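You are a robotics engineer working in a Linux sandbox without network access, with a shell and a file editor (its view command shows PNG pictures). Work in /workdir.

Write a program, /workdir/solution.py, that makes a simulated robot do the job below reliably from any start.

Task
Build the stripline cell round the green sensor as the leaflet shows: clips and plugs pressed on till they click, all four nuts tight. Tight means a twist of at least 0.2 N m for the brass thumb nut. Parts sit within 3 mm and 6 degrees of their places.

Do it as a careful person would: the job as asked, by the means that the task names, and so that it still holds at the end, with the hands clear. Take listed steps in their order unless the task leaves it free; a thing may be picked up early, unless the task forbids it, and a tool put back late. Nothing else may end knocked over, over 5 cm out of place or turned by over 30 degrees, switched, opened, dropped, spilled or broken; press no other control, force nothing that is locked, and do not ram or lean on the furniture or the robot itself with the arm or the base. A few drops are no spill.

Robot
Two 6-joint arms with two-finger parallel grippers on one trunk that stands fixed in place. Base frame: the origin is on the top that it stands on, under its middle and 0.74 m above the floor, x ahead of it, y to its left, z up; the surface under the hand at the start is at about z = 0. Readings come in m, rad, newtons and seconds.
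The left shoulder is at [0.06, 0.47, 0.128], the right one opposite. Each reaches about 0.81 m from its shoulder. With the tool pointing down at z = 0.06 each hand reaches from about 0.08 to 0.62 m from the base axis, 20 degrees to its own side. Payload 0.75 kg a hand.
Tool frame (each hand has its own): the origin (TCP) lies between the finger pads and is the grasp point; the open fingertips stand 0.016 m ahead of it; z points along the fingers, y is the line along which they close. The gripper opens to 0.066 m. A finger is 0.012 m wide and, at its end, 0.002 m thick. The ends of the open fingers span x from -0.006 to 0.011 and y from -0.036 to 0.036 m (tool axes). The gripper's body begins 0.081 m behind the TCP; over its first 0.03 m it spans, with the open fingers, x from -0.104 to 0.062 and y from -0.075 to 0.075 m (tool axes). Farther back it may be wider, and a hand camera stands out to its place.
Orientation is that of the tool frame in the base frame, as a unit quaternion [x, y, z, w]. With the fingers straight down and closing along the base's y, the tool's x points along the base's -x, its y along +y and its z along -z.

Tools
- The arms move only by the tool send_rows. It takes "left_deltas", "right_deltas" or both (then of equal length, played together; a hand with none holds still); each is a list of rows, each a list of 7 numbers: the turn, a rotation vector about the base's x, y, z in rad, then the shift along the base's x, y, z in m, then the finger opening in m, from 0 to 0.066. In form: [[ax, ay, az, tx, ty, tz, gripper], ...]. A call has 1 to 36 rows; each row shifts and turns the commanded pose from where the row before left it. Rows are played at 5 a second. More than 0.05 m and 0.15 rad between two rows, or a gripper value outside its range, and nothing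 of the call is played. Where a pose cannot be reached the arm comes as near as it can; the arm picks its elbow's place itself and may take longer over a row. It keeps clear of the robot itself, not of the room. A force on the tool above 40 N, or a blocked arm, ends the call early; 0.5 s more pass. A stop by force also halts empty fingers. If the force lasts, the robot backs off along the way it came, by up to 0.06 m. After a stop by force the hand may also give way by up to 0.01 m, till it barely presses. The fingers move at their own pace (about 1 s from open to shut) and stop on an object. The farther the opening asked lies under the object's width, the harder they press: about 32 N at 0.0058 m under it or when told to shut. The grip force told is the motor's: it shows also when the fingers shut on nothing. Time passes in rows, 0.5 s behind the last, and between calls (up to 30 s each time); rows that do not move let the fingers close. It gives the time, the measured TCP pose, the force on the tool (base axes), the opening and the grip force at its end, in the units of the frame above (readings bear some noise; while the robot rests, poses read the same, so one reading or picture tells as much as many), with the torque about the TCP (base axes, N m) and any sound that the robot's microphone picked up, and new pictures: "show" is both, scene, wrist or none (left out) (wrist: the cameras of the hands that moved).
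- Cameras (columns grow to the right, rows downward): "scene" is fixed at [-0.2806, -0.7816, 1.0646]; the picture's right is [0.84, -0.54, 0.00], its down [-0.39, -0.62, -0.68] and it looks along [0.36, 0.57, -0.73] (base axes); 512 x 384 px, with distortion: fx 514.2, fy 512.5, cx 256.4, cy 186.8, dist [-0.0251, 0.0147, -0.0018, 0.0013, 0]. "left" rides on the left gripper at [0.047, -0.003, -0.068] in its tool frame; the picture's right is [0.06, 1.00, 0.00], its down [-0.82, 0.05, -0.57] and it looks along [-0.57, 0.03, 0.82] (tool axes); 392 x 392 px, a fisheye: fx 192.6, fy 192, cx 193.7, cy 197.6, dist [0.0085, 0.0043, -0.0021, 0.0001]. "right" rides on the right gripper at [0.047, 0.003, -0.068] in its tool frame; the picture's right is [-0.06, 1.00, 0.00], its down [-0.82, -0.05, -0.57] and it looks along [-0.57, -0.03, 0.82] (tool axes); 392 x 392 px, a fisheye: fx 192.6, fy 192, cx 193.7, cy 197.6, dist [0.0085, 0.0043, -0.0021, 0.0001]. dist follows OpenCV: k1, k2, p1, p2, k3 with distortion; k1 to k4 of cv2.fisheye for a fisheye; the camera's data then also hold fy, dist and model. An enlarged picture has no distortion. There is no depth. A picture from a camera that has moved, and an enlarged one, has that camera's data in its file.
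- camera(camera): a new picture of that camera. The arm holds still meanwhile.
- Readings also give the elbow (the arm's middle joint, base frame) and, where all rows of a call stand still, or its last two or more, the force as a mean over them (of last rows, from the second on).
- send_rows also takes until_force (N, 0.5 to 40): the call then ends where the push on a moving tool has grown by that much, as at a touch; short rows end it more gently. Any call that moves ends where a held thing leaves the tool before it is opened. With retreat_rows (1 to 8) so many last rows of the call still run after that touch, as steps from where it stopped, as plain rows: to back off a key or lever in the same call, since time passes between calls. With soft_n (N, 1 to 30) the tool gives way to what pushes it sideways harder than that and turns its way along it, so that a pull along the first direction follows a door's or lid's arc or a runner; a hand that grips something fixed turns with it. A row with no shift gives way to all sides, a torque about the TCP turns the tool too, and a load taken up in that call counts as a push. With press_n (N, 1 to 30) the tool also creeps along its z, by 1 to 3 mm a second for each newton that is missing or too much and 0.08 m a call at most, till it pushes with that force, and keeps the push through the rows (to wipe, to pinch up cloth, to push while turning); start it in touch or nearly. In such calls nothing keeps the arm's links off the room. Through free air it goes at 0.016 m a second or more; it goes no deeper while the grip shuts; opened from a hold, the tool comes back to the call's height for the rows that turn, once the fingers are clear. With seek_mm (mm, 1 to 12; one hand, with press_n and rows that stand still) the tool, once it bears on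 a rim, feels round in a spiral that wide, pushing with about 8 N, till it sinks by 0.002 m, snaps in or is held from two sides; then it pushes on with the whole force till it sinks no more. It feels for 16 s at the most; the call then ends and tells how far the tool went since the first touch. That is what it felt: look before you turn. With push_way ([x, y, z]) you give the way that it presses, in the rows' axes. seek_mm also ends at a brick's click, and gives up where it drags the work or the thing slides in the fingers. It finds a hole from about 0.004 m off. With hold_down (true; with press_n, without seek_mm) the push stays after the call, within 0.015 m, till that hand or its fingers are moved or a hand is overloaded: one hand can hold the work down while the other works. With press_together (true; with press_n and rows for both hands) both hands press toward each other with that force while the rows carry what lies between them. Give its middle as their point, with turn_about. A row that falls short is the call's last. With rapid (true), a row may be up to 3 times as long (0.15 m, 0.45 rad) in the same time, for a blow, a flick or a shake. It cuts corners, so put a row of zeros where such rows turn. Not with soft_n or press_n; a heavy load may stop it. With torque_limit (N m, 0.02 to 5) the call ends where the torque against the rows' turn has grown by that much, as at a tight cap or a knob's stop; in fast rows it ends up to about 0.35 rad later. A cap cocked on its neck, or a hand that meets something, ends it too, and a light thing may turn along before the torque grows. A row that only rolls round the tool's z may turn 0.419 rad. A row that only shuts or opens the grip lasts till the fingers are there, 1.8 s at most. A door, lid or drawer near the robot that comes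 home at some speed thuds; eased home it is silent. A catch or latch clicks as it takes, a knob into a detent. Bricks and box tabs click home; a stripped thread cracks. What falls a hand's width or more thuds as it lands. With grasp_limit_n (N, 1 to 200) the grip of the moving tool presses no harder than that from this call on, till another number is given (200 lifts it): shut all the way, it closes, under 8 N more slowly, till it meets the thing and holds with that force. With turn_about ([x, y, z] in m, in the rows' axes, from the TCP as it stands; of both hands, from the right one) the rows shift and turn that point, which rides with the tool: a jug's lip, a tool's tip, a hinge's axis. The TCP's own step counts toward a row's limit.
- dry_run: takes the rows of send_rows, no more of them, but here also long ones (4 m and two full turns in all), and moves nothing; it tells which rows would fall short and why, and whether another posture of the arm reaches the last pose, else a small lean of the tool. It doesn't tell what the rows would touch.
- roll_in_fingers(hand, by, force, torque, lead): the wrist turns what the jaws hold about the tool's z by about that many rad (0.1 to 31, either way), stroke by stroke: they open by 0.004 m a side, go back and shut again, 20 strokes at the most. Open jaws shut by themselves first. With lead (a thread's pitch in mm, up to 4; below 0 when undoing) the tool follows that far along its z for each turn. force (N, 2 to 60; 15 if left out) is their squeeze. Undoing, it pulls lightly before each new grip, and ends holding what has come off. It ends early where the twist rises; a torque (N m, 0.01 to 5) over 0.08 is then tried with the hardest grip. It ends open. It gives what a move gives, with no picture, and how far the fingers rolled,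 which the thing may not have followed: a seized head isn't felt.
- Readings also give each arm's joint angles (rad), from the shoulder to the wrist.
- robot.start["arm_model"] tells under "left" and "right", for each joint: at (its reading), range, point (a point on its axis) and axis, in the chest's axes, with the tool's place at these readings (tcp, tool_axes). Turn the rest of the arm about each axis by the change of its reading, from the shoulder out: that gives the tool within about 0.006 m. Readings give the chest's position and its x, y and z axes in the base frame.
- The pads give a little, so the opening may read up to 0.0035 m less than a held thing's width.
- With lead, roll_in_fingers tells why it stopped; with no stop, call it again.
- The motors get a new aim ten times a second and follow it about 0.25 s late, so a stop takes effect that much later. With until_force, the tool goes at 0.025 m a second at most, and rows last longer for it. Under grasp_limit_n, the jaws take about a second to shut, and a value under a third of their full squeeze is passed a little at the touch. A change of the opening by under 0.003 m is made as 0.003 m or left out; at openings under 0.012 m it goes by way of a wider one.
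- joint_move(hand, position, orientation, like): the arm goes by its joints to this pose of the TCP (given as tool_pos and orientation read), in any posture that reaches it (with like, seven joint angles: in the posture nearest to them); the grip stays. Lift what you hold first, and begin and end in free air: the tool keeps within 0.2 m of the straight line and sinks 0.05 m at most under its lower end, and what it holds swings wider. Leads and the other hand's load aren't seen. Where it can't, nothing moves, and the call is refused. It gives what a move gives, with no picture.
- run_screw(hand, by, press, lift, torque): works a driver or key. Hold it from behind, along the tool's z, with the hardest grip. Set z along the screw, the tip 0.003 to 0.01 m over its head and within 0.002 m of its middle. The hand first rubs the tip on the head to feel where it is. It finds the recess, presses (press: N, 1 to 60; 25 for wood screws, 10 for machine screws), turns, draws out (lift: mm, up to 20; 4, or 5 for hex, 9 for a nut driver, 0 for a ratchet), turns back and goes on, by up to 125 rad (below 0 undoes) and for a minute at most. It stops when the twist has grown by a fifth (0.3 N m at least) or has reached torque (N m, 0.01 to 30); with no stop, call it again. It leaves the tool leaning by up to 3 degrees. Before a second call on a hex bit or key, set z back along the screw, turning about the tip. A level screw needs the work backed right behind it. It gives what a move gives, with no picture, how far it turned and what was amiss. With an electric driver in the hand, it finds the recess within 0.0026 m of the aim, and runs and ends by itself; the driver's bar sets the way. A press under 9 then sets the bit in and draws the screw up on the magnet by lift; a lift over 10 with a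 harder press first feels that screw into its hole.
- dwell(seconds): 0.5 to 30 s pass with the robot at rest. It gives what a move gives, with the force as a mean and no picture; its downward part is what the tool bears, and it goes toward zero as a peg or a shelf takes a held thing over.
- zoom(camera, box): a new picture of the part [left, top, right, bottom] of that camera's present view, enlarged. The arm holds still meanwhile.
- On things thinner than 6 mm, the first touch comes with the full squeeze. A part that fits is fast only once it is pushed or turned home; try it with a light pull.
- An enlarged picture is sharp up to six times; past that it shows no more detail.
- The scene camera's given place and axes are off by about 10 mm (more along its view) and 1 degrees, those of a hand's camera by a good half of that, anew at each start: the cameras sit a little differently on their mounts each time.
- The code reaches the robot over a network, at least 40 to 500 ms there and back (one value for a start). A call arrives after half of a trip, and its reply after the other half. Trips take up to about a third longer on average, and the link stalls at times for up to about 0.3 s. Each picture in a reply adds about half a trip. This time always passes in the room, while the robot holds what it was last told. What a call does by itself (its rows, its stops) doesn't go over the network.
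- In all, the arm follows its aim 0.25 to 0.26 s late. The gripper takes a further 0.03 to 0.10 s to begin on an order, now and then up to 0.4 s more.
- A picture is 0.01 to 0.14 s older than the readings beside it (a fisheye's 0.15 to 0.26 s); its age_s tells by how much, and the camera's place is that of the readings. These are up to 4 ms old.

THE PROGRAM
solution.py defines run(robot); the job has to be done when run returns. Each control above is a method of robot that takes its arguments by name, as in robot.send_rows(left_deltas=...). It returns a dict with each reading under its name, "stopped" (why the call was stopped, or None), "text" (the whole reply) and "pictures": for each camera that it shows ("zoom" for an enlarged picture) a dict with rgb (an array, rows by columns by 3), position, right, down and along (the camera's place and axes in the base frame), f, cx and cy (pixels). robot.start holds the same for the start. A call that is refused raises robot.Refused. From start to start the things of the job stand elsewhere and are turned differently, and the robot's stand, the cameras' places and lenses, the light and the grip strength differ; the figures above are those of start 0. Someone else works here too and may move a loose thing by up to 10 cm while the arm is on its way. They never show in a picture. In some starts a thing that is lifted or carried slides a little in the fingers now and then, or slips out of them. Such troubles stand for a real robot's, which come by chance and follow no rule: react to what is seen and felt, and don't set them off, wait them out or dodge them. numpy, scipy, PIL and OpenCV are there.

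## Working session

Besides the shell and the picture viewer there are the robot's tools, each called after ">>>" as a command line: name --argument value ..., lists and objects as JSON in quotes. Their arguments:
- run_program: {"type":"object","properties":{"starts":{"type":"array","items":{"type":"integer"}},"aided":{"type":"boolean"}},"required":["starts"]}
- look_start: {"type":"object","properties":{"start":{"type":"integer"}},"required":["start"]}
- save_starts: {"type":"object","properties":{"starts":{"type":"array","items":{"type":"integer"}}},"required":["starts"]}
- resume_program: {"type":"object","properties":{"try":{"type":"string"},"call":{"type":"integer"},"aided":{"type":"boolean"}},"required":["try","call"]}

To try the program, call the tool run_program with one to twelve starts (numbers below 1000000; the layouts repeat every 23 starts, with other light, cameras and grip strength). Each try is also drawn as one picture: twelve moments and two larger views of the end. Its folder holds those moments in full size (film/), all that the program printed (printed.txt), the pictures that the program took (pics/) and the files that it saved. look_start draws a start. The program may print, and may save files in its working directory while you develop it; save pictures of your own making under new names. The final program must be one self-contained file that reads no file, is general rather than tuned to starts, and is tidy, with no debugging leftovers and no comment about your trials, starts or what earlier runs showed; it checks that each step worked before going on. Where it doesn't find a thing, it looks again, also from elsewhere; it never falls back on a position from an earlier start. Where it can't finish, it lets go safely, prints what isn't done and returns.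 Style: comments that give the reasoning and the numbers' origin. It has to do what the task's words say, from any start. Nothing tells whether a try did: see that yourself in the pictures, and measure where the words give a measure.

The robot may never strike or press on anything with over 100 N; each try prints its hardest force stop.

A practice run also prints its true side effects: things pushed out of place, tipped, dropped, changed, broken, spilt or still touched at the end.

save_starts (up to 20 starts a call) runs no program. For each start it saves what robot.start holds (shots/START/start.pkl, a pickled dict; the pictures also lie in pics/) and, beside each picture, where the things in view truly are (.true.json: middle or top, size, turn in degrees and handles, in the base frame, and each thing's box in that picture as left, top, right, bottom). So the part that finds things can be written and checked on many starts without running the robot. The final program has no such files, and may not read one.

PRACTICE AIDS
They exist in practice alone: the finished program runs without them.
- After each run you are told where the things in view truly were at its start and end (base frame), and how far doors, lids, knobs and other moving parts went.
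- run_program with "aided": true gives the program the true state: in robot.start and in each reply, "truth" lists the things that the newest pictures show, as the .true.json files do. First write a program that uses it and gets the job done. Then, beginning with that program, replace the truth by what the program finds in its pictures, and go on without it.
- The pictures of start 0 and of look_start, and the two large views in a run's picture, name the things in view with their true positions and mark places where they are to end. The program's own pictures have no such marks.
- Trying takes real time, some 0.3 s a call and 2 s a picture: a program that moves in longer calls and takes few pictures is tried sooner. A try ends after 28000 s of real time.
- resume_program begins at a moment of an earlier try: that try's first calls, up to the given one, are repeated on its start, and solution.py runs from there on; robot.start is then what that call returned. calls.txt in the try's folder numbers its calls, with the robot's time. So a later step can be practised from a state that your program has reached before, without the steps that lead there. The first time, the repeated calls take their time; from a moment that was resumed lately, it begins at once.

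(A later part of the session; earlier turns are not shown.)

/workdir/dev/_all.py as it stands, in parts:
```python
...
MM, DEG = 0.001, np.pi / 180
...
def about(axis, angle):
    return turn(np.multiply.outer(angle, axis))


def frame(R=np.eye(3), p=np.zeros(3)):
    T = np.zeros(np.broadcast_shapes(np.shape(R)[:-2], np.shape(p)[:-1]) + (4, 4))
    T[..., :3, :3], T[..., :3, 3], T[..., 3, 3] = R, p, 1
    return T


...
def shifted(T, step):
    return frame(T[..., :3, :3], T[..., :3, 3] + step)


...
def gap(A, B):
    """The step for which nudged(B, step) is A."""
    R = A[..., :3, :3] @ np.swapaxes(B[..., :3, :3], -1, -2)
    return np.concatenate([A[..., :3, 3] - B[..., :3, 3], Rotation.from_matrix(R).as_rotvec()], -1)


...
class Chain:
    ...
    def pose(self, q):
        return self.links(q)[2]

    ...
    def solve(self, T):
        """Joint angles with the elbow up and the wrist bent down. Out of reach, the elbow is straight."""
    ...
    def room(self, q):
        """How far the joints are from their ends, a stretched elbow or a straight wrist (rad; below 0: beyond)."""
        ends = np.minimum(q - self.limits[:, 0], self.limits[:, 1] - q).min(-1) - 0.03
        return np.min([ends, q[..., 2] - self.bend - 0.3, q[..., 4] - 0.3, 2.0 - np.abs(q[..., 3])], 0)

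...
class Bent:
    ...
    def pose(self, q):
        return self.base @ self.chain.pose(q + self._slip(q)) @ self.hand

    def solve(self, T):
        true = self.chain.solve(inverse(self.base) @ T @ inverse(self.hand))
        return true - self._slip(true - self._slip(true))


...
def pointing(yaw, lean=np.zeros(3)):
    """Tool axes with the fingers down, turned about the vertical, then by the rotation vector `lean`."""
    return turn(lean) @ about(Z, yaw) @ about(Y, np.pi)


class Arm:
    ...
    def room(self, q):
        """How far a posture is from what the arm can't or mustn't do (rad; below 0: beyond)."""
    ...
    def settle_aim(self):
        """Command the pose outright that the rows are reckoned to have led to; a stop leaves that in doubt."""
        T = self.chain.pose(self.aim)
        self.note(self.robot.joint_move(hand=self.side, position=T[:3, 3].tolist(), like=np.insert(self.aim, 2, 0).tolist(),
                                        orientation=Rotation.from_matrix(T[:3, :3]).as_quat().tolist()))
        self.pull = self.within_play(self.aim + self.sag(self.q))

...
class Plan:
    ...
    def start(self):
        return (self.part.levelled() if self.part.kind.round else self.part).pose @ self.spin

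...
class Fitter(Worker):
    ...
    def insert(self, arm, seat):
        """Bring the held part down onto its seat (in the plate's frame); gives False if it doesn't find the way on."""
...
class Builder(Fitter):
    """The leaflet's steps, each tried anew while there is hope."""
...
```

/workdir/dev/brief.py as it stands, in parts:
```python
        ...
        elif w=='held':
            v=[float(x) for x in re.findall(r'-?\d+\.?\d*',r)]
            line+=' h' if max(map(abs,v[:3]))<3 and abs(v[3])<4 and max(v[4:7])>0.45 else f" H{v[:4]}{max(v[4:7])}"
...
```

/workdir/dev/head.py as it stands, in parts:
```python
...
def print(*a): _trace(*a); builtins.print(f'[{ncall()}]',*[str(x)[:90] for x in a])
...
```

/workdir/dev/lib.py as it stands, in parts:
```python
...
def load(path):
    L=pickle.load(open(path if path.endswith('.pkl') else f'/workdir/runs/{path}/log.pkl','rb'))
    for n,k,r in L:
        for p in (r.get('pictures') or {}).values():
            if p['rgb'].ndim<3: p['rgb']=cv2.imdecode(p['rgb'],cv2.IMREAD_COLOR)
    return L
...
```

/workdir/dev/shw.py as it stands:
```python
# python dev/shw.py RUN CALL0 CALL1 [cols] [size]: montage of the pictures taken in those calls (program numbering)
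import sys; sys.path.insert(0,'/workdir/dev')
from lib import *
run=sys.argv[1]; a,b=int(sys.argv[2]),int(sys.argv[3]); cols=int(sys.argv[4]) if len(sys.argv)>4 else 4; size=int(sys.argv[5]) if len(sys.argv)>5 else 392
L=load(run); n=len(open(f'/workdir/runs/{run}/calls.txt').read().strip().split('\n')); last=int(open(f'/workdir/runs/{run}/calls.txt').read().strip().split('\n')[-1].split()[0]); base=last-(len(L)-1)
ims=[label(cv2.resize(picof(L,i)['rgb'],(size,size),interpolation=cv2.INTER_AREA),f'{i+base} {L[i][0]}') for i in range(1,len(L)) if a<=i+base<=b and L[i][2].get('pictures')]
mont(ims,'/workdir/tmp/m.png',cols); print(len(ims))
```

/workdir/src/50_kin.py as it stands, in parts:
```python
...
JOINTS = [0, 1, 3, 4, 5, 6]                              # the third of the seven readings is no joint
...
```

>>> run_program --starts '[37,15,16,17,18,19]'

```text
start 37: the program ran to its end; ended at 810 s after 465 calls; force stops 0; side effects: none; picture: runs/050_start37/film.png
truly, at the start (base frame, m): pillar middle [0.333, 0.243, 0.044], turned -179.0 degrees; pillar middle [0.334, 0.191, 0.044], turned -179.0 degrees; pillar middle [0.281, 0.242, 0.044], turned -179.0 degrees; pillar middle [0.282, 0.19, 0.044], turned -179.0 degrees; white insulator middle [0.227, 0.32, 0.017], turned -43.0 degrees; white insulator middle [0.166, 0.116, 0.017], turned 111.0 degrees; green sensor middle [0.041, -0.122, 0.009], turned -94.0 degrees; copper strip middle [0.498, 0.124, 0.013], turned -96.0 degrees; cell roof middle [0.479, -0.14, 0.026], turned -99.0 degrees; brass thumb nut middle [0.162, -0.014, 0.009], turned -86.0 degrees; brass thumb nut middle [0.51, -0.351, 0.009], turned -60.0 degrees; brass thumb nut middle [0.396, -0.348,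 0.009], turned 29.0 degrees; brass thumb nut middle [0.156, -0.373, 0.009], turned 80.0 degrees; contact clip middle [0.184, 0.204, 0.016], turned -104.0 degrees; contact clip middle [0.409, 0.271, 0.008], turned 53.0 degrees; blue attenuator middle [0.215, -0.369, 0.009], turned -179.0 degrees
truly, at the end (base frame, m): pillar middle [0.34, 0.032, 0.048], turned -158.0 degrees; pillar middle [0.228, 0.032, 0.048], turned 165.0 degrees; pillar middle [0.229, -0.073, 0.048], turned -154.0 degrees; pillar middle [0.34, -0.073, 0.048], turned -113.0 degrees; white insulator middle [0.285, -0.11, 0.029], turned 95.0 degrees; white insulator middle [0.285, 0.07, 0.029], turned 111.0 degrees; green sensor middle [0.284, -0.02, 0.021], turned -91.0 degrees; copper strip middle [0.285, -0.02, 0.047], turned -90.0 degrees; cell roof middle [0.284, -0.021, 0.101], turned -90.0 degrees; brass thumb nut middle [0.229, 0.032, 0.101], turned -74.0 degrees; brass thumb nut middle [0.341, -0.072, 0.101], turned -57.0 degrees; brass thumb nut middle [0.229, -0.072, 0.101], turned 45.0 degrees; brass thumb nut middle [0.156, -0.373, 0.009], turned 80.0 degrees; contact clip middle [0.285, -0.11, 0.056], turned 154.0 degrees; contact clip middle [0.285, 0.07, 0.056], turned 37.0 degrees; blue attenuator middle [0.215, -0.369, 0.009], turned -179.0 degrees
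[397] Trouble: the fingers did not get the nut
[413] Trouble: the right arm stopped: stopped in row 16 (right hand): the arm was blocked (arm n
[425] Trouble: the fingers did not get the nut
[448] Trouble: no nut is to be seen
[451] Trouble: no nut is to be seen
[452] Trouble: no nut is to be seen
[456] Trouble: no nut is to be seen
[458] Trouble: no nut is to be seen
[459] Trouble: no nut is to be seen
[460] Trouble: no nut is to be seen
[461] Not done: nut, blue plug, red plug
[461] Trouble: no free way for the right arm
[464] Trouble: no free way for the right arm

start 15: the program ran to its end; ended at 1545 s after 966 calls; force stops 0; side effects: none; picture: runs/050_start15/film.png
truly, at the start (base frame, m): pillar middle [0.252, 0.25, 0.044], turned -178.0 degrees; pillar middle [0.254, 0.198, 0.044], turned -178.0 degrees; pillar middle [0.2, 0.248, 0.044], turned -178.0 degrees; pillar middle [0.202, 0.196, 0.044], turned -178.0 degrees; white insulator middle [-0.009, 0.202, 0.017], turned 143.0 degrees; white insulator middle [0.353, 0.335, 0.017], turned -113.0 degrees; green sensor middle [0.3, -0.39, 0.009], turned -84.0 degrees; copper strip middle [0.403, 0.122, 0.013], turned -77.0 degrees; cell roof middle [0.357, -0.162, 0.026], turned -88.0 degrees; brass thumb nut middle [0.348, -0.318, 0.009], turned -35.0 degrees; brass thumb nut middle [0.003, -0.212, 0.009], turned -135.0 degrees; brass thumb nut middle [0.033, -0.085, 0.009], turned -3.0 degrees; brass thumb nut middle [0.189, -0.372, 0.009], turned 163.0 degrees; contact clip middle [0.165, 0.256, 0.016], turned 0.0 degrees; contact clip middle [0.301, 0.179, 0.008], turned -7.0 degrees; blue attenuator middle [0.067, -0.314, 0.009], turned -116.0 degrees
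truly, at the end (base frame, m): pillar middle [0.128, -0.074, 0.048], turned -105.0 degrees; pillar middle [0.129, 0.03, 0.048], turned -179.0 degrees; pillar middle [0.24, -0.074, 0.048], turned -105.0 degrees; pillar middle [0.241, 0.03, 0.048], turned -167.0 degrees; white insulator middle [0.184, -0.112, 0.029], turned -23.0 degrees; white insulator middle [0.185, 0.068, 0.029], turned -116.0 degrees; copper strip middle [0.185, -0.021, 0.047], turned -90.0 degrees; cell roof middle [0.185, -0.022, 0.097], turned -90.0 degrees; brass thumb nut middle [0.24, -0.074, 0.095], turned -44.0 degrees; brass thumb nut middle [0.128, -0.073, 0.095], turned 153.0 degrees; brass thumb nut middle [0.241, 0.03, 0.095], turned -5.0 degrees; brass thumb nut middle [0.129, 0.031, 0.095], turned 107.0 degrees; contact clip middle [0.184, -0.112, 0.056], turned -71.0 degrees; contact clip middle [0.185, 0.068, 0.056], turned -9.0 degrees; blue attenuator middle [0.184, 0.119, 0.04], turned 17.0 degrees; red load middle [0.184, -0.162, 0.035], turned -41.0 degrees
[131] Trouble: the left arm stopped: stopped in row 5 (left hand): the held thing left the tool;
[890] Trouble: the left arm stopped: stopped in row 5 (left hand): the held thing left the tool;
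[911] Trouble: the blue plug lay where it couldn't be taken
[942] Trouble: no free way for the left arm
[965] The cell is built.

start 16: the program ran to its end; ended at 546 s after 303 calls; force stops 0; side effects: none; picture: runs/050_start16/film.png
truly, at the start (base frame, m): pillar middle [0.262, 0.268, 0.044], turned 178.0 degrees; pillar middle [0.26, 0.216, 0.044], turned 178.0 degrees; pillar middle [0.211, 0.27, 0.044], turned 178.0 degrees; pillar middle [0.208, 0.218, 0.044], turned 178.0 degrees; white insulator middle [0.449, 0.218, 0.017], turned -21.0 degrees; white insulator middle [0.464, 0.165, 0.017], turned 108.0 degrees; green sensor middle [0.329, -0.37, 0.009], turned -133.0 degrees; copper strip middle [0.357, 0.115, 0.013], turned -90.0 degrees; cell roof middle [0.378, -0.023, 0.026], turned -111.0 degrees; brass thumb nut middle [0.433, -0.176, 0.009], turned -125.0 degrees; brass thumb nut middle [0.299, -0.261, 0.009], turned -105.0 degrees; brass thumb nut middle [0.425, -0.288, 0.009], turned -46.0 degrees; brass thumb nut middle [0.024, -0.207, 0.009], turned 123.0 degrees; contact clip middle [-0.098, 0.115, 0.008], turned 3.0 degrees; contact clip middle [0.07, 0.045, 0.008], turned 161.0 degrees; blue attenuator middle [0.367, -0.231, 0.009], turned 155.0 degrees
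truly, at the end (base frame, m): pillar middle [0.262, 0.268, 0.044], turned 178.0 degrees; pillar middle [0.26, 0.216, 0.044], turned 178.0 degrees; pillar middle [0.211, 0.27, 0.044], turned 178.0 degrees; pillar middle [0.208, 0.218, 0.044], turned 178.0 degrees; white insulator middle [0.185, 0.07, 0.029], turned 87.0 degrees; white insulator middle [0.185, -0.11, 0.029], turned 50.0 degrees; green sensor middle [0.184, -0.02, 0.021], turned -90.0 degrees; copper strip middle [0.186, -0.02, 0.047], turned -90.0 degrees; cell roof middle [0.381, -0.374, 0.014], turned 151.0 degrees; brass thumb nut middle [0.433, -0.176, 0.009], turned -125.0 degrees; brass thumb nut middle [0.299, -0.261, 0.009], turned -105.0 degrees; brass thumb nut middle [0.425, -0.288, 0.009], turned -46.0 degrees; brass thumb nut middle [0.024, -0.207, 0.009], turned 123.0 degrees; contact clip middle [-0.098, 0.115, 0.008], turned 3.0 degrees; contact clip middle [0.07, 0.045, 0.008], turned 161.0 degrees; blue attenuator middle [0.367, -0.231, 0.009], turned 155.0 degrees
[70] Trouble: the insulator is no longer where it was
[174] Trouble: the clip looks different from each side
[188] Trouble: the clip looks different from each side
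[202] Trouble: the clip looks different from each side
[216] Trouble: the clip looks different from each side
[230] Trouble: the clip looks different from each side
[244] Trouble: the clip looks different from each side
[258] Trouble: the clip looks different from each side
[272] Trouble: the clip looks different from each side
[286] Trouble: the clip looks different from each side
[300] Trouble: the clip looks different from each side
[302] Not done: clip, pillar, roof, nut, blue plug, red plug

start 17: the program ran to its end; ended at 1473 s after 894 calls; force stops 0; side effects: none; picture: runs/050_start17/film.png
truly, at the start (base frame, m): pillar middle [0.378, 0.256, 0.044], turned 180.0 degrees; pillar middle [0.378, 0.204, 0.044], turned 180.0 degrees; pillar middle [0.326, 0.256, 0.044], turned 180.0 degrees; pillar middle [0.326, 0.204, 0.044], turned 180.0 degrees; white insulator middle [0.131, 0.281, 0.017], turned -27.0 degrees; white insulator middle [0.2, 0.321, 0.017], turned -24.0 degrees; green sensor middle [0.436, -0.354, 0.009], turned -102.0 degrees; copper strip middle [0.45, 0.131, 0.013], turned -92.0 degrees; cell roof middle [0.467, -0.028, 0.026], turned 77.0 degrees; brass thumb nut middle [0.533, -0.199, 0.009], turned -72.0 degrees; brass thumb nut middle [0.095, -0.328, 0.009], turned -42.0 degrees; brass thumb nut middle [0.22, -0.376, 0.009], turned -51.0 degrees; brass thumb nut middle [0.171, -0.308, 0.009], turned 16.0 degrees; contact clip middle [0.528, 0.136, 0.008], turned 164.0 degrees; contact clip middle [0.156, 0.177, 0.008], turned 178.0 degrees; blue attenuator middle [0.416, -0.226, 0.009], turned -25.0 degrees
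truly, at the end (base frame, m): pillar middle [0.229, -0.074, 0.048], turned 167.0 degrees; pillar middle [0.229, 0.03, 0.048], turned 157.0 degrees; pillar middle [0.341, -0.074, 0.048], turned 27.0 degrees; pillar middle [0.34, 0.03, 0.048], turned 127.0 degrees; white insulator middle [0.285, -0.112, 0.029], turned 170.0 degrees; white insulator middle [0.285, 0.068, 0.029], turned 6.0 degrees; copper strip middle [0.285, -0.021, 0.047], turned -90.0 degrees; cell roof middle [0.285, -0.021, 0.097], turned 90.0 degrees; brass thumb nut middle [0.229, 0.03, 0.095], turned -21.0 degrees; brass thumb nut middle [0.341, 0.03, 0.095], turned 40.0 degrees; brass thumb nut middle [0.34, -0.074, 0.095], turned -98.0 degrees; brass thumb nut middle [0.228, -0.074, 0.095], turned -9.0 degrees; contact clip middle [0.285, 0.068, 0.056], turned 102.0 degrees; contact clip middle [0.284, -0.112, 0.056], turned 26.0 degrees; blue attenuator middle [0.285, 0.118, 0.04], turned 73.0 degrees; red load middle [0.284, -0.161, 0.035], turned -40.0 degrees
[893] The cell is built.

start 18: the program ran to its end; ended at 1529 s after 928 calls; force stops 0; side effects: none; picture: runs/050_start18/film.png
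truly, at the start (base frame, m): pillar middle [0.286, 0.265, 0.044], turned -179.0 degrees; pillar middle [0.287, 0.213, 0.044], turned -179.0 degrees; pillar middle [0.234, 0.264, 0.044], turned -179.0 degrees; pillar middle [0.236, 0.212, 0.044], turned -179.0 degrees; white insulator middle [0.085, 0.352, 0.017], turned 113.0 degrees; white insulator middle [0.32, 0.318, 0.017], turned 24.0 degrees; green sensor middle [0.391, -0.333, 0.009], turned 9.0 degrees; copper strip middle [0.411, 0.121, 0.013], turned -99.0 degrees; cell roof middle [0.413, -0.124, 0.026], turned 90.0 degrees; brass thumb nut middle [0.281, -0.415, 0.009], turned -180.0 degrees; brass thumb nut middle [0.187, -0.397, 0.009], turned 40.0 degrees; brass thumb nut middle [0.262, -0.365, 0.009], turned -55.0 degrees; brass thumb nut middle [0.357, -0.262, 0.009], turned 53.0 degrees; contact clip middle [0.288, 0.148, 0.008], turned -80.0 degrees; contact clip middle [0.171, 0.337, 0.008], turned -79.0 degrees; blue attenuator middle [0.012, -0.166, 0.009], turned -113.0 degrees
truly, at the end (base frame, m): pillar middle [0.127, 0.029, 0.048], turned 158.0 degrees; pillar middle [0.239, 0.027, 0.048], turned -179.0 degrees; pillar middle [0.238, -0.077, 0.048], turned 65.0 degrees; pillar middle [0.126, -0.076, 0.048], turned 73.0 degrees; white insulator middle [0.182, -0.115, 0.029], turned -113.0 degrees; white insulator middle [0.184, 0.066, 0.029], turned -2.0 degrees; green sensor middle [0.182, -0.025, 0.021], turned 89.0 degrees; copper strip middle [0.182, -0.024, 0.047], turned -91.0 degrees; cell roof middle [0.183, -0.025, 0.097], turned 89.0 degrees; brass thumb nut middle [0.126, -0.076, 0.095], turned -173.0 degrees; brass thumb nut middle [0.239, 0.027, 0.095], turned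 158.0 degrees; brass thumb nut middle [0.127, 0.028, 0.095], turned 28.0 degrees; brass thumb nut middle [0.238, -0.077, 0.095], turned 28.0 degrees; contact clip middle [0.184, 0.065, 0.056], turned -98.0 degrees; contact clip middle [0.181, -0.115, 0.056], turned -3.0 degrees; blue attenuator middle [0.184, 0.115, 0.04], turned 50.0 degrees
[341] Trouble: the pillar sticks half way
[927] The cell is built.

start 19: the program ran to its end; ended at 1500 s after 859 calls; force stops 0; side effects: none; picture: runs/050_start19/film.png
truly, at the start (base frame, m): pillar middle [0.361, 0.324, 0.044], turned -165.0 degrees; pillar middle [0.374, 0.274, 0.044], turned -165.0 degrees; pillar middle [0.31, 0.311, 0.044], turned -165.0 degrees; pillar middle [0.324, 0.261, 0.044], turned -165.0 degrees; white insulator middle [0.009, 0.131, 0.017], turned 99.0 degrees; white insulator middle [0.178, 0.143, 0.017], turned -175.0 degrees; green sensor middle [0.378, -0.391, 0.009], turned -157.0 degrees; copper strip middle [0.479, 0.136, 0.013], turned -85.0 degrees; cell roof middle [0.489, -0.107, 0.026], turned -88.0 degrees; brass thumb nut middle [0.05, -0.172, 0.009], turned -123.0 degrees; brass thumb nut middle [0.095, -0.055, 0.009], turned 100.0 degrees; brass thumb nut middle [0.285, -0.339, 0.017], turned 33.0 degrees; brass thumb nut middle [0.561, -0.333, 0.009], turned 9.0 degrees; contact clip middle [0.393, 0.125, 0.008], turned 57.0 degrees; contact clip middle [0.4, 0.026, 0.008], turned -75.0 degrees; blue attenuator middle [0.43, -0.259, 0.009], turned 111.0 degrees
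truly, at the end (base frame, m): pillar middle [0.225, -0.076, 0.048], turned 119.0 degrees; pillar middle [0.226, 0.028, 0.048], turned -171.0 degrees; pillar middle [0.338, -0.077, 0.048], turned 25.0 degrees; pillar middle [0.338, 0.027, 0.048], turned -136.0 degrees; white insulator middle [0.282, -0.114, 0.029], turned 94.0 degrees; white insulator middle [0.283, 0.065, 0.029], turned -177.0 degrees; copper strip middle [0.282, -0.025, 0.047], turned -90.0 degrees; cell roof middle [0.282, -0.025, 0.097], turned -90.0 degrees; brass thumb nut middle [0.226, -0.076, 0.095], turned 162.0 degrees; brass thumb nut middle [0.338, 0.027, 0.095], turned 90.0 degrees; brass thumb nut middle [0.226, 0.028, 0.095], turned 126.0 degrees; brass thumb nut middle [0.338, -0.077, 0.095], turned -12.0 degrees; contact clip middle [0.281, -0.114, 0.056], turned -25.0 degrees; contact clip middle [0.283, 0.066, 0.056], turned -122.0 degrees; blue attenuator middle [0.283, 0.116, 0.04], turned 50.0 degrees; red load middle [0.281, -0.164, 0.035], turned -60.0 degrees
[143] Trouble: the clip is no longer where it was
[813] Trouble: the right arm can't get where it was sent
[858] The cell is built.
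```

```bash
cd /workdir; python dev/brief.py 050_start37 | grep -v '^$' | cut -c1-300 | tail -42; sed -n '/CP clip0/,+22p' runs/050_start16/trace.txt | cut -c1-170 | head -24; python dev/shw.py 050_start37 388 426 5 250
```

```text
   [43] missing [('pillar', 1)] weak [('pillar', 0.49), ('pillar', 0.44)]
43 sensor0 84s/218: s.77 take(r 0.4 11/10) h 1bbbbb s.76
66 insulator0 149s/268: s.78 s.77 take(l 0.3 0/0) h 44b 27 15 1 s.50
95 insulator1 189s/305: s.75 take(l 1.0 20/20) h 48bb h 45b 26 2 s.75
127 strip0 232s/351: s.79 take(l 0.3 3/0) h P[0.7, -0.9, 0.0]0.79/[0.0] 13b 1 s.78
144 clip0 259s/382: s.63 take(l 0.3 0/0) h 6 2 B17 <snap> B29
162 clip1 285s/416: s.75 take(l 0.9 20/20) h 8b B17 <snap> B29
181 pillar0 314s/457: seenNONE s.75[-2.6, 7.9, 7.8]
   [191] hunt pillar [([0.283, 0.242, 0.046], 'U', 0.54), ([0.336, 0.241, 0.046], 'U', 0.49), ([0.285, 0.19, 0.046], 'U', 0.44), ([0.337, 0.192, 0.047], 'U', 0.75)]
 s.71 take(l 0.3 0/0) h 85 77 76 B9 63 37 11 1 s.53
217 pillar1 363s/522: s.71[-0.9, 5.2, 1.4] take(l 0.4 0/0) h 88b 77 76 B9 46 24 1 s.59
245 pillar2 400s/583: s.72 take(l 0.7 20/20) h 86b 69(1,4) 63(1,3) 43 20 3 s.56
269 pillar3 432s/636: s.71 take(l 1.1 20/20) h 88b 71 62 41 20 2 s.55
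297 roof0 468s/693: s.78 take(r 0.1 0/0) h 14b 4 3bbbbb s.71
324 nut0 511s/767: s.63 take(r 0.1 0/0) h P[0.1, 0.7, 0.2]0.66/[0.44] 10b s.61
342 nut1 535s/807: s.65 take(r 0.1 0/0) h 9 5 s.62
360 nut2 559s/838: s.67 take(r 0.1 10/10) h 11bb h 12b s.65
390 nut3 596s/899: s.75 take(r 1.0 30/30)
!! Trouble: the fingers did not get the nut
399 nut3 608s/908: s.66
   [412] hunt nut [([0.163, -0.373, 0.012], 'U', 0.66)]
   [413] stopped in row 16 (right hand): the arm was blocked (arm near the robot's body); the commanded pose is now the measured one
!! Trouble: the right arm stopped: stopped in row 16 (right hand): the arm was blocked (arm near the robot's body); the commanded pose is now the measured one
415 nut3 669s/947: s.74 s.74 take(r 1.5 30/30)
!! Trouble: the fingers did not get the nut
428 nut3 684s/960:
!! Trouble: no nut is to be seen
451 nut3 759s/1014:
!! Trouble: no nut is to be seen
452 nut3 766s/1025:
!! Trouble: no nut is to be seen
454 nut3 773s/1035:
!! Trouble: no nut is to be seen
458 nut3 785s/1049:
!! Trouble: no nut is to be seen
459 nut3 792s/1058:
!! Trouble: no nut is to be seen
460 nut3 798s/1069:
!! Trouble: no nut is to be seen
!! Not done: nut, blue plug, red plug
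!! Trouble: no free way for the right arm
!! Trouble: no free way for the right arm
[162] CP clip0 285 381
[165]   seen clip l [ 1.6  0.4 -2.1  0.9 -0.1] 0.72 U -2.11
[168]   seen clip l [ 0.1 -1.9  1.6  1.1 -0.9] 0.73 U -0.59
[171]   seen clip l [-0.3  2.  -0.6 -1.7  1.1] 0.56 U -1.06
[174]   seen clip l [ 0.4 -1.9  0.5  1.7 -1.1] 0.74 U -0.69
Trouble: the clip looks different from each side
[174] TROUBLE above
[176] CP clip0 310 402
[179]   seen clip l [ 1.9  1.8 -1.1 -1.4 -8.1] 0.75 U -2.72
[182]   seen clip l [-1.9 -2.   1.5  1.2  8.1] 0.73 U -0.31
[185]   seen clip l [-0.2  1.9 -1.3 -1.2  1.1] 0.59 U -1.51
[188]   seen clip l [ 0.2 -1.6  0.8  1.2 -1.2] 0.74 U -0.77
Trouble: the clip looks different from each side
[188] TROUBLE above
[190] CP clip0 334 421
[193]   seen clip l [-0.4  1.8 -0.7 -1.6  1.3] 0.57 U -1.38
[196]   seen clip l [ 0.5 -2.   0.7  1.7 -1.2] 0.74 U -0.78
[199]   seen clip l [-0.4  1.9 -0.5 -1.5  1.2] 0.58 U -1.2
[202]   seen clip l [ 0.1 -1.3 -0.   1.5 -1.1] 0.72 U -1.34
Trouble: the clip looks different from each side
[202] TROUBLE above
[204] CP clip0 358 441
[207]   seen clip l [ 0.1  1.4 -0.2 -1.5  1. ] 0.56 U -1.47
[218] CP clip0 384 462
11
```

View /workdir/runs/050_start37/film.png

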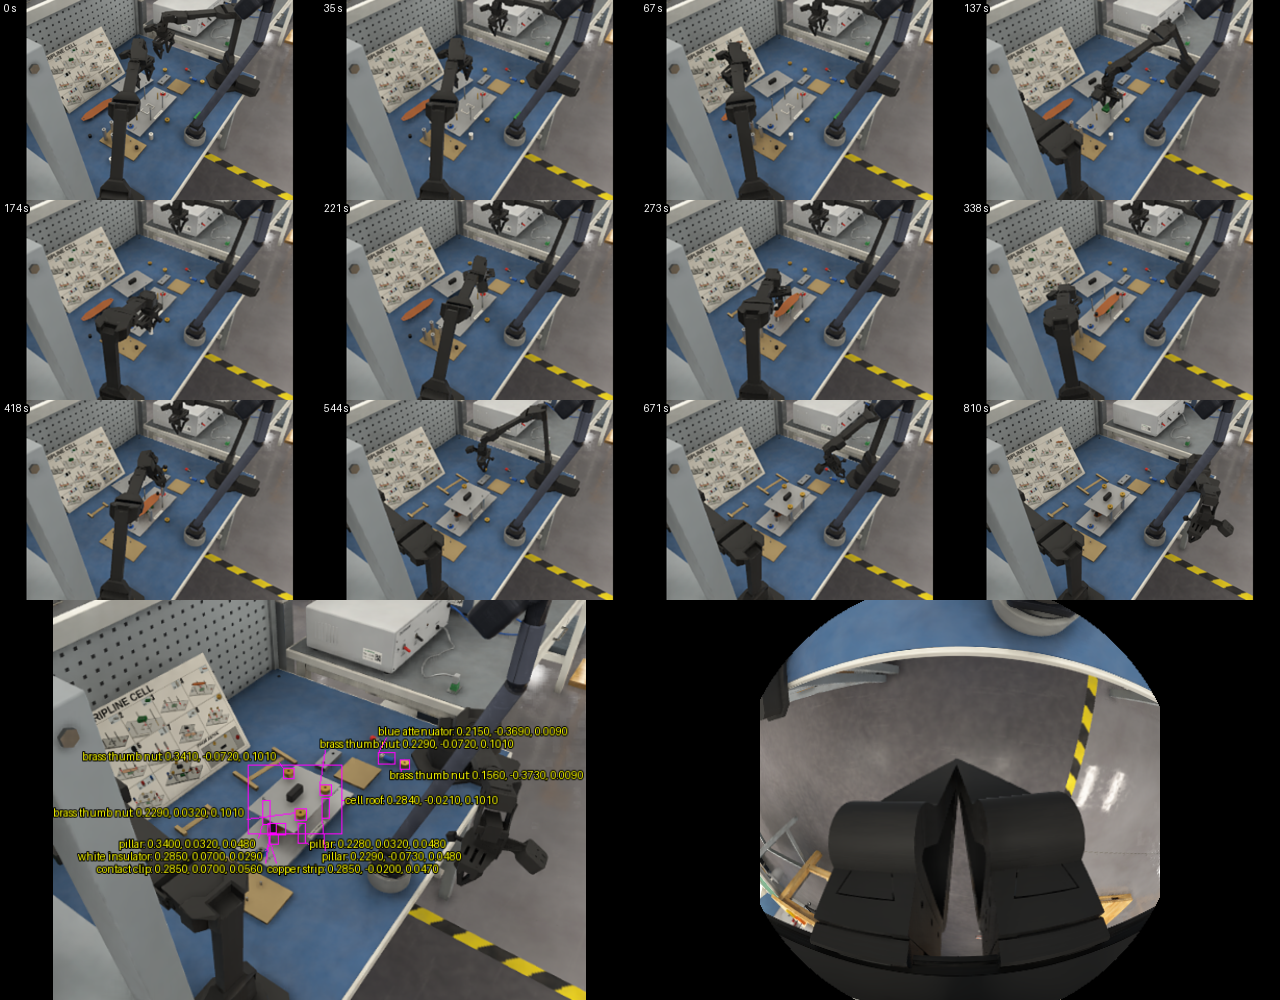

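```bash
cd /workdir && cat src/50_kin.py; cat > tmp/a.py <<'E'
import sys,time; sys.path.insert(0,'dev')
from lib import *
np.set_printoptions(precision=3)
run='050_start37'; L=load(run)
for i in list(range(391,400))+list(range(412,465)):
    n,k,r=L[i]
    if 'right_tool_pos' in r and n!='camera' and ('right_deltas' in k or k.get('hand')=='right'):
        print(i,len(k.get('right_deltas',[])),np.array(r['right_tool_pos']),np.array(r['right_joint angles'])[JOINTS].round(2),round(r['right_gripper_width']*1000),np.array(r['right_wrist_force']).round(0),[x for x in r['text'].split('\n') if not x.startswith(('left','right','chest','t:','stops so far'))])
E
python tmp/a.py | cut -c1-330
```

```text
# ---------------------------------------------------------------------------------------------
# Kinematics

JOINTS = [0, 1, 3, 4, 5, 6]                              # the third of the seven readings is no joint


class Chain:
    """The arm as its motors know it: waist, shoulder, elbow, and a wrist whose three axes meet."""

    def __init__(self, model, chest):
        shoulder, elbow, wrist = np.array(model["point"])[[1, 3, 5]]
        self.shoulder = shoulder + chest
        self.lengths = norm(elbow - shoulder), norm(wrist - elbow), norm(model["tcp"] - wrist)
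        self.limits = np.array(model["range"])[JOINTS]
        sense = model["axis"][0][2]                      # the left arm is the right one's mirror image
        self.senses = np.array([sense, 1, 1, sense, 1, sense])
        outward = about(Z, sense * model["at"][0]) @ X
        self.bend = np.arctan2((elbow - shoulder) @ outward, (elbow - shoulder)[2]) - model["at"][1]

    def links(self, q):
        """Elbow, wrist and tool pose."""
        a = np.moveaxis(q * self.senses, -1, 0)
        waist = about(Z, a[0])
        elbow = self.shoulder + self.lengths[0] * (waist @ about(Y, a[1] + self.bend))[..., 2]
        forearm = waist @ about(Y, a[1] + a[2])
        wrist = elbow + self.lengths[1] * forearm[..., 2]
        R = forearm @ about(Z, a[3]) @ about(Y, a[4]) @ about(Z, a[5])
        return elbow, wrist, frame(R, wrist + self.lengths[2] * R[..., 2])

    def pose(self, q):
        return self.links(q)[2]

    def levers(self, q):
        """How far out the tool is from each of the joints that bear its weight: shoulder, elbow and wrist."""
        pitches = np.stack([q[..., 1] + self.bend, q[..., 1] + q[..., 2], q[..., 1] + q[..., 2] + q[..., 4]], -1)
        return np.cumsum((np.sin(pitches) * self.lengths)[..., ::-1], -1)[..., ::-1] @ np.eye(6)[[1, 2, 4]]

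    def solve(self, T):
        """Joint angles with the elbow up and the wrist bent down. Out of reach, the elbow is straight."""
        upper, fore, hand = self.lengths
        d = T[..., :3, 3] - hand * T[..., :3, 2] - self.shoulder
        waist, out, far = np.arctan2(d[..., 1], d[..., 0]), np.hypot(d[..., 0], d[..., 1]), norm(d, axis=-1)
        first = np.arctan2(out, d[..., 2]) - np.arccos(np.clip((upper**2 + far**2 - fore**2) / (2 * upper * far), -1, 1))
        second = np.arctan2(out - upper * np.sin(first), d[..., 2] - upper * np.cos(first))
        W = np.swapaxes(about(Z, waist) @ about(Y, second), -1, -2) @ T[..., :3, :3]
        return self.senses * np.stack([waist, first - self.bend, second - first + self.bend,
                                       np.arctan2(W[..., 1, 2], W[..., 0, 2]), np.arccos(np.clip(W[..., 2, 2], -1, 1)),
                                       np.arctan2(W[..., 2, 1], -W[..., 2, 0])], -1)

    def room(self, q):
        """How far the joints are from their ends, a stretched elbow or a straight wrist (rad; below 0: beyond)."""
        ends = np.minimum(q - self.limits[:, 0], self.limits[:, 1] - q).min(-1) - 0.03
        return np.min([ends, q[..., 2] - self.bend - 0.3, q[..., 4] - 0.3, 2.0 - np.abs(q[..., 3])], 0)

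    def refine(self, q, spread, read):
        """Joint angles that are known to within `spread`, refined by a tool pose that was read to 0.1 mm."""
        misses = gap(self.pose(q + 1e-5 * np.eye(7, 6, -1)), read) / np.repeat([0.08 * MM, 0.0008], 3)
        J = (misses[1:] - misses[0]).T / 1e-5
        return q - np.linalg.solve(J.T @ J + np.eye(6) / spread**2, J.T @ misses[0])


class Bent:
    """The arm as it truly is: the chain with its errors, which are learnt from views of the base plate."""
    # Standard deviations: joint zeros; the base's shift and tilt; joint scales; sag of the shoulder,
    # elbow and wrist for each metre of lever; the hand's shift and turn on the wrist.
    SIGMAS = np.r_[0.03, 0.02, 0.02, 0.07, 0.05, 0.03, [3 * MM] * 3, 0.01, 0.01, 0.001,
                   [0.005] * 5, 0.01, 0.01, 0.02, 0.7 * MM, 0.7 * MM, 1.5 * MM, 0.003, 0.003, 0.001]
    MIDDLE = np.array([1.0, 0.4, 1.2, 0.0, 1.5])        # a posture over the bench

    def __init__(self, chain, errors=np.zeros(len(SIGMAS))):
        self.chain, self.errors = chain, errors
        self.base = nudged(frame(p=chain.shoulder), errors[6:12]) @ frame(p=-chain.shoulder)
        self.hand = nudged(frame(), errors[20:26])

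    def _slip(self, q):
        e = self.errors
        slip = np.zeros_like(q) + e[:6]
        slip[..., :5] += e[12:17] * (q[..., :5] - self.MIDDLE)
        return slip + self.chain.levers(q) * (e[17:20] @ np.eye(6)[[1, 2, 4]])

    def pose(self, q):
        return self.base @ self.chain.pose(q + self._slip(q)) @ self.hand

    def solve(self, T):
        true = self.chain.solve(inverse(self.base) @ T @ inverse(self.hand))
        return true - self._slip(true - self._slip(true))
391 18 [ 0.165 -0.374  0.066] [ 0.54 -0.12  2.42  0.14  1.41  0.22] 35 [1. 0. 3.] []
394 6 [ 0.164 -0.375  0.058] [ 0.54 -0.1   2.44  0.14  1.38  0.22] 35 [1. 1. 2.] []
395 5 [ 0.164 -0.375  0.057] [ 0.54 -0.09  2.44  0.14  1.38  0.22] 35 [1. 1. 1.] []
396 5 [ 0.164 -0.375  0.057] [ 0.54 -0.09  2.44  0.14  1.38  0.22] 35 [2. 2. 1.] []
397 1 [ 0.164 -0.375  0.057] [ 0.54 -0.09  2.44  0.14  1.38  0.22] 0 [ 4.  2. -0.] []
398 2 [ 0.164 -0.375  0.057] [ 0.54 -0.09  2.44  0.15  1.38  0.22] 0 [-2. -0. -3.] []
399 3 [ 0.18  -0.363  0.091] [ 0.54 -0.13  2.33  0.15  1.51  0.23] 0 [-0.  0. -6.] []
413 20 [ 0.151 -0.381  0.105] [ 0.59 -0.32  2.43  0.12  1.54 -0.56] 36 [-1.  1. -4.] ["stopped in row 16 (right hand): the arm was blocked (arm near the robot's body); the commanded pose is now the measured one"]
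414 2 [ 0.152 -0.38   0.106] [ 0.59 -0.32  2.42  0.12  1.54 -0.57] 36 [-1.  0. -5.] []
415 3 [ 0.155 -0.378  0.151] [ 0.59 -0.4   2.31  0.12  1.7  -0.55] 36 [ 0. -1. -4.] []
416 8 [ 0.165 -0.371  0.072] [ 0.77 -0.13  2.4  -0.01  1.44 -0.  ] 36 [ 1. -0.  3.] []
419 13 [ 0.162 -0.37   0.085] [ 1.09 -0.24  2.44 -0.23  1.44 -0.39] 36 [2. 1. 3.] []
422 8 [ 0.162 -0.371  0.085] [ 1.09 -0.24  2.44 -0.23  1.44 -0.39] 36 [0. 2. 3.] []
423 8 [ 0.162 -0.371  0.085] [ 1.09 -0.24  2.44 -0.23  1.44 -0.39] 36 [ 0. -0.  3.] []
424 8 [ 0.162 -0.371  0.085] [ 1.09 -0.24  2.44 -0.23  1.44 -0.39] 36 [ 1. -0.  3.] []
425 1 [ 0.162 -0.371  0.084] [ 1.09 -0.24  2.44 -0.23  1.44 -0.39] 0 [2. 1. 3.] []
426 2 [ 0.162 -0.37   0.083] [ 1.09 -0.23  2.44 -0.23  1.43 -0.38] 0 [-0. -3. -1.] []
427 4 [ 0.18  -0.341  0.099] [ 1.1  -0.18  2.32 -0.24  1.48 -0.39] 0 [-2. -5. -2.] []
428 4 [ 0.175 -0.356  0.125] [ 1.1  -0.25  2.31 -0.25  1.59 -0.42] 0 [ 1.  1. -4.] []
429 17 [ 0.202 -0.323  0.158] [ 0.89 -0.34  2.17 -0.09  1.52  1.09] 0 [-2. -1. -4.] []
430 22 [ 0.185 -0.36   0.166] [ 0.22 -0.8   2.48  0.42  1.36 -1.47] 0 [ 3. -1.  3.] []
431 27 [ 0.13  -0.406  0.166] [ 0.78 -0.55  2.36 -0.02  1.8  -3.05] 0 [-2. -3. -3.] []
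432 33 [ 0.134 -0.306  0.144] [ 2.19 -0.82  2.76 -0.91  1.4   1.32] 0 [-1.  3.  2.] []
433 28 [ 0.196 -0.28   0.272] [ 0.79 -0.31  1.77  0.2   1.85  1.85] 0 [-4. -4. -4.] []
434 22 [ 0.185 -0.349  0.084] [ 1.52 -0.32  2.62 -0.67  1.3   2.23] 0 [ 2. -2.  2.] []
435 23 [ 0.093 -0.234  0.117] [ 2.15 -0.54  2.77 -1.19  1.    2.31] 0 [-1. -1.  4.] []
436 25 [ 0.126 -0.214  0.583] [ 1.34 -0.84  2.09 -3.06  0.3   2.07] 0 [ 0. -2. -6.] []
437 36 [ 0.125 -0.214  0.584] [ 1.34 -0.84  2.09 -3.08  0.3   2.07] 0 [-1. -1. -3.] []
438 1 [ 0.125 -0.214  0.584] [ 1.34 -0.84  2.09 -3.08  0.3   2.07] 0 [-0. -1. -3.] []
439 36 [-0.302 -0.225  0.19 ] [ 2.86 -0.02  2.01 -1.08  0.86 -3.06] 0 [ 5. -2. -1.] []
440 2 [-0.302 -0.226  0.188] [ 2.86 -0.02  2.01 -1.07  0.86 -3.06] 0 [ 4. -2.  0.] []
441 36 [-0.343 -0.132  0.213] [ 2.57  0.88  0.26 -0.38  2.07 -2.91] 0 [ 5. -4. -1.] []
442 27 [-0.344 -0.131  0.217] [ 2.57  0.88  0.24 -0.38  2.07 -2.91] 0 [ 4. -3. -2.] []
443 36 [-0.214 -0.189  0.209] [ 2.1  -0.03  1.77  0.53  1.26 -3.05] 0 [-5.  7.  2.] []
444 29 [-0.191 -0.188  0.215] [ 2.02 -0.13  1.89  0.6   1.17 -3.06] 0 [-3.  8.  2.] []
445 36 [-0.172 -0.308  0.234] [ 3.05 -0.78  2.65 -1.43  0.79 -0.6 ] 0 [-0.  2.  3.] []
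446 22 [-0.171 -0.308  0.234] [ 3.06 -0.78  2.65 -1.43  0.81 -0.6 ] 0 [0. 1. 2.] []
447 36 [-0.173 -0.309  0.233] [ 3.06 -0.78  2.65 -1.43  0.8  -0.6 ] 0 [0. 1. 3.] []
448 16 [-0.213  0.107  0.166] [ 2.09  0.97  0.27 -0.26  1.53 -1.42] 0 [ 5. -7. -1.] []
449 2 [-0.212  0.107  0.152] [ 2.09  0.92  0.42 -0.27  1.44 -1.4 ] 0 [-9. 16.  2.] []
450 4 [-0.212  0.108  0.176] [ 2.1   0.96  0.26 -0.29  1.52 -1.4 ] 0 [ 4. -6. -1.] []
451 2 [-0.212  0.109  0.176] [ 2.1   0.98  0.23 -0.29  1.54 -1.41] 0 [-1.  0.  1.] []
452 2 [-0.21   0.109  0.159] [ 2.1   0.94  0.36 -0.3   1.47 -1.39] 0 [-7. 14.  1.] []
453 2 [-0.207  0.103  0.139] [ 2.1   0.85  0.6  -0.32  1.34 -1.38] 0 [-10.  19.   2.] []
454 4 [-0.202  0.111  0.166] [ 2.11  0.89  0.45 -0.38  1.42 -1.38] 0 [  9. -14.  -3.] []
455 36 [-0.191  0.059  0.19 ] [ 2.06  0.9   0.28 -0.15  1.78 -1.29] 0 [ 4. -7. -2.] []
456 5 [-0.185  0.05   0.11 ] [ 2.06  0.77  0.78 -0.15  1.47 -1.28] 0 [-8. 16.  1.] []
457 2 [-0.184  0.048  0.114] [ 2.06  0.77  0.78 -0.15  1.49 -1.28] 0 [ 6. -9. -4.] []
458 4 [-0.198  0.05   0.177] [ 2.09  0.93  0.25 -0.17  1.83 -1.23] 0 [ 3. -4.  0.] []
459 2 [-0.202  0.051  0.17 ] [ 2.09  0.97  0.2  -0.18  1.84 -1.23] 0 [ 0.  3. -2.] []
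460 2 [-0.201  0.049  0.168] [ 2.1   0.96  0.23 -0.18  1.84 -1.23] 0 [ 0. -1. -2.] []
461 2 [-0.2   0.05  0.16] [ 2.1   0.87  0.44 -0.19  1.72 -1.22] 0 [-10.  16.   4.] []
462 2 [-0.172  0.056  0.112] [ 2.05  0.77  0.79 -0.18  1.47 -1.27] 0 [-9. 18.  0.] []
463 4 [-0.14   0.063  0.076] [ 2.01  0.76  0.93 -0.24  1.36 -1.37] 0 [ 3. -7. -2.] []
464 6 [-0.164  0.049  0.168] [ 2.03  0.8   0.54 -0.15  1.72 -1.22] 0 [  7. -15.  -5.] []
```

```bash
cd /workdir && cat dev/mk.py; cat > dev/probe.py <<'E'
def run(robot):
    rng=np.random.default_rng(int(abs(robot.start['left_tool_pos'][0])*1e6)); out=[]
    W=Builder(robot); W.bench.floor[:]=0
    for arm in W.arms:
        s=arm.sign
        T0=frame(pointing(0),[0.28,s*0.33,0.22]); arm.aim=arm.chain.solve(T0); arm.settle_aim(); T0=arm.chain.pose(arm.aim)
        n=0
        while n<450:
            r=rng.uniform(0.11,0.22); az=rng.uniform(0,115)*DEG; z=rng.choice([0.018,0.018,0.06,0.12])
            p=arm.chain.shoulder*[1,1,0]+[r*np.cos(az),-s*r*np.sin(az),z]
            T=frame(pointing(rng.uniform(0,2*np.pi),about(Z,rng.uniform(0,2*np.pi))@X*rng.uniform(0,56)*DEG),p)
            q=arm.chain.solve(T)
            if arm.room(q)<0 or r*np.sin(az)>0.2: continue
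            n+=1
            qs=np.linspace(arm.aim,arm.chain.solve(shifted(T,Z*0.06)),6); P=np.concatenate([arm.chain.pose(qs),T[None]])
            rows=[[*map(float,np.r_[g[3:],g[:3]]),0.036] for g in gap(P[1:],P[:-1])]
            try: t=robot.dry_run(**{f'{arm.side}_deltas':rows})['text']
            except robot.Refused as e: t='REFUSED '+str(e)
            out.append((arm.side,T,q,t))
    pickle.dump((robot.start['arm_model'],out),open('probe.pkl','wb'))
E
python dev/mk.py probe
```

```text
import glob,sys
src=''.join(open(f).read() for f in sorted(glob.glob('/workdir/src/*.py')))
if len(sys.argv)>1:
    src+=open('/workdir/dev/head.py').read()+''.join(open(f'/workdir/dev/{n}.py').read() for n in sys.argv[1:])
open('/workdir/solution.py','w').write(src); compile(src,'s','exec'); print(len(src.splitlines()),'lines')
2493 lines
```

>>> run_program --starts '[14]'

```text
start 14: the program ran to its end; ended at 63 s after 902 calls; force stops 0; side effects: none; picture: runs/051_start14/film.png
truly, at the start (base frame, m): pillar middle [0.333, 0.243, 0.044], turned -179.0 degrees; pillar middle [0.334, 0.191, 0.044], turned -179.0 degrees; pillar middle [0.281, 0.242, 0.044], turned -179.0 degrees; pillar middle [0.282, 0.19, 0.044], turned -179.0 degrees; white insulator middle [0.227, 0.32, 0.017], turned -43.0 degrees; white insulator middle [0.166, 0.116, 0.017], turned 111.0 degrees; green sensor middle [0.041, -0.122, 0.009], turned -94.0 degrees; copper strip middle [0.498, 0.124, 0.013], turned -96.0 degrees; cell roof middle [0.479, -0.14, 0.026], turned -99.0 degrees; brass thumb nut middle [0.162, -0.014, 0.009], turned -86.0 degrees; brass thumb nut middle [0.51, -0.351, 0.009], turned -60.0 degrees; brass thumb nut middle [0.396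, -0.348, 0.009], turned 29.0 degrees; brass thumb nut middle [0.156, -0.373, 0.009], turned 80.0 degrees; contact clip middle [0.184, 0.204, 0.016], turned -104.0 degrees; contact clip middle [0.409, 0.271, 0.008], turned 53.0 degrees; blue attenuator middle [0.215, -0.369, 0.009], turned -179.0 degrees
truly, at the end (base frame, m): pillar middle [0.333, 0.243, 0.044], turned -179.0 degrees; pillar middle [0.334, 0.191, 0.044], turned -179.0 degrees; pillar middle [0.281, 0.242, 0.044], turned -179.0 degrees; pillar middle [0.282, 0.19, 0.044], turned -179.0 degrees; white insulator middle [0.227, 0.32, 0.017], turned -43.0 degrees; white insulator middle [0.166, 0.116, 0.017], turned 111.0 degrees; green sensor middle [0.041, -0.122, 0.009], turned -94.0 degrees; copper strip middle [0.498, 0.124, 0.013], turned -96.0 degrees; cell roof middle [0.479, -0.14, 0.026], turned -99.0 degrees; brass thumb nut middle [0.162, -0.014, 0.009], turned -86.0 degrees; brass thumb nut middle [0.51, -0.351, 0.009], turned -60.0 degrees; brass thumb nut middle [0.396, -0.348, 0.009], turned 29.0 degrees; brass thumb nut middle [0.156, -0.373, 0.009], turned 80.0 degrees; contact clip middle [0.184, 0.204, 0.016], turned -104.0 degrees; contact clip middle [0.409, 0.271, 0.008], turned 53.0 degrees; blue attenuator middle [0.215, -0.369, 0.009], turned -179.0 degrees
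```

```bash
cd /workdir && cat > tmp/a.py <<'E'
import sys,time; sys.path.insert(0,'dev')
from lib import *
import collections
M,out=pickle.load(open('runs/051_start14/probe.pkl','rb'))
c=collections.Counter(re.sub(r'-?\d+\.?\d*','N',o[3])[:420] for o in out)
for t,n in c.most_common(6): print(n,repr(t))
print([o[3] for o in out if 'short' in o[3]][:2])
E
python tmp/a.py
```

```text
555 'every row is in reach'
66 "right hand would fall short: row N, N (row N: the arm would meet the robot's body; short by N m and N rad; no clear posture reaches the last pose from here)"
60 "right hand would fall short: row N (row N: the arm would meet the robot's body; short by N m and N rad; no clear posture reaches the last pose from here; it does with the tool turned by [N, N, N] rad about the base axes)"
58 "left hand would fall short: row N (row N: the arm would meet the robot's body; short by N m and N rad; no clear posture reaches the last pose from here; it does with the tool turned by [N, N, N] rad about the base axes)"
43 "left hand would fall short: row N, N (row N: the arm would meet the robot's body; short by N m and N rad; no clear posture reaches the last pose from here)"
32 "right hand would fall short: row N (row N: the arm would meet the robot's body; short by N m and N rad; no clear posture reaches the last pose from here)"
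["left hand would fall short: row 6 (row 6: the arm would meet the robot's body; short by 0.032 m and 0.0 rad; no clear posture reaches the last pose from here)", "left hand would fall short: row 6 (row 6: the arm would meet the robot's body; short by 0.045 m and 0.0 rad; no clear posture reaches the last pose from here; it does with the tool turned by [0.192, 0.14, -0.105] rad about the base axes)"]
```

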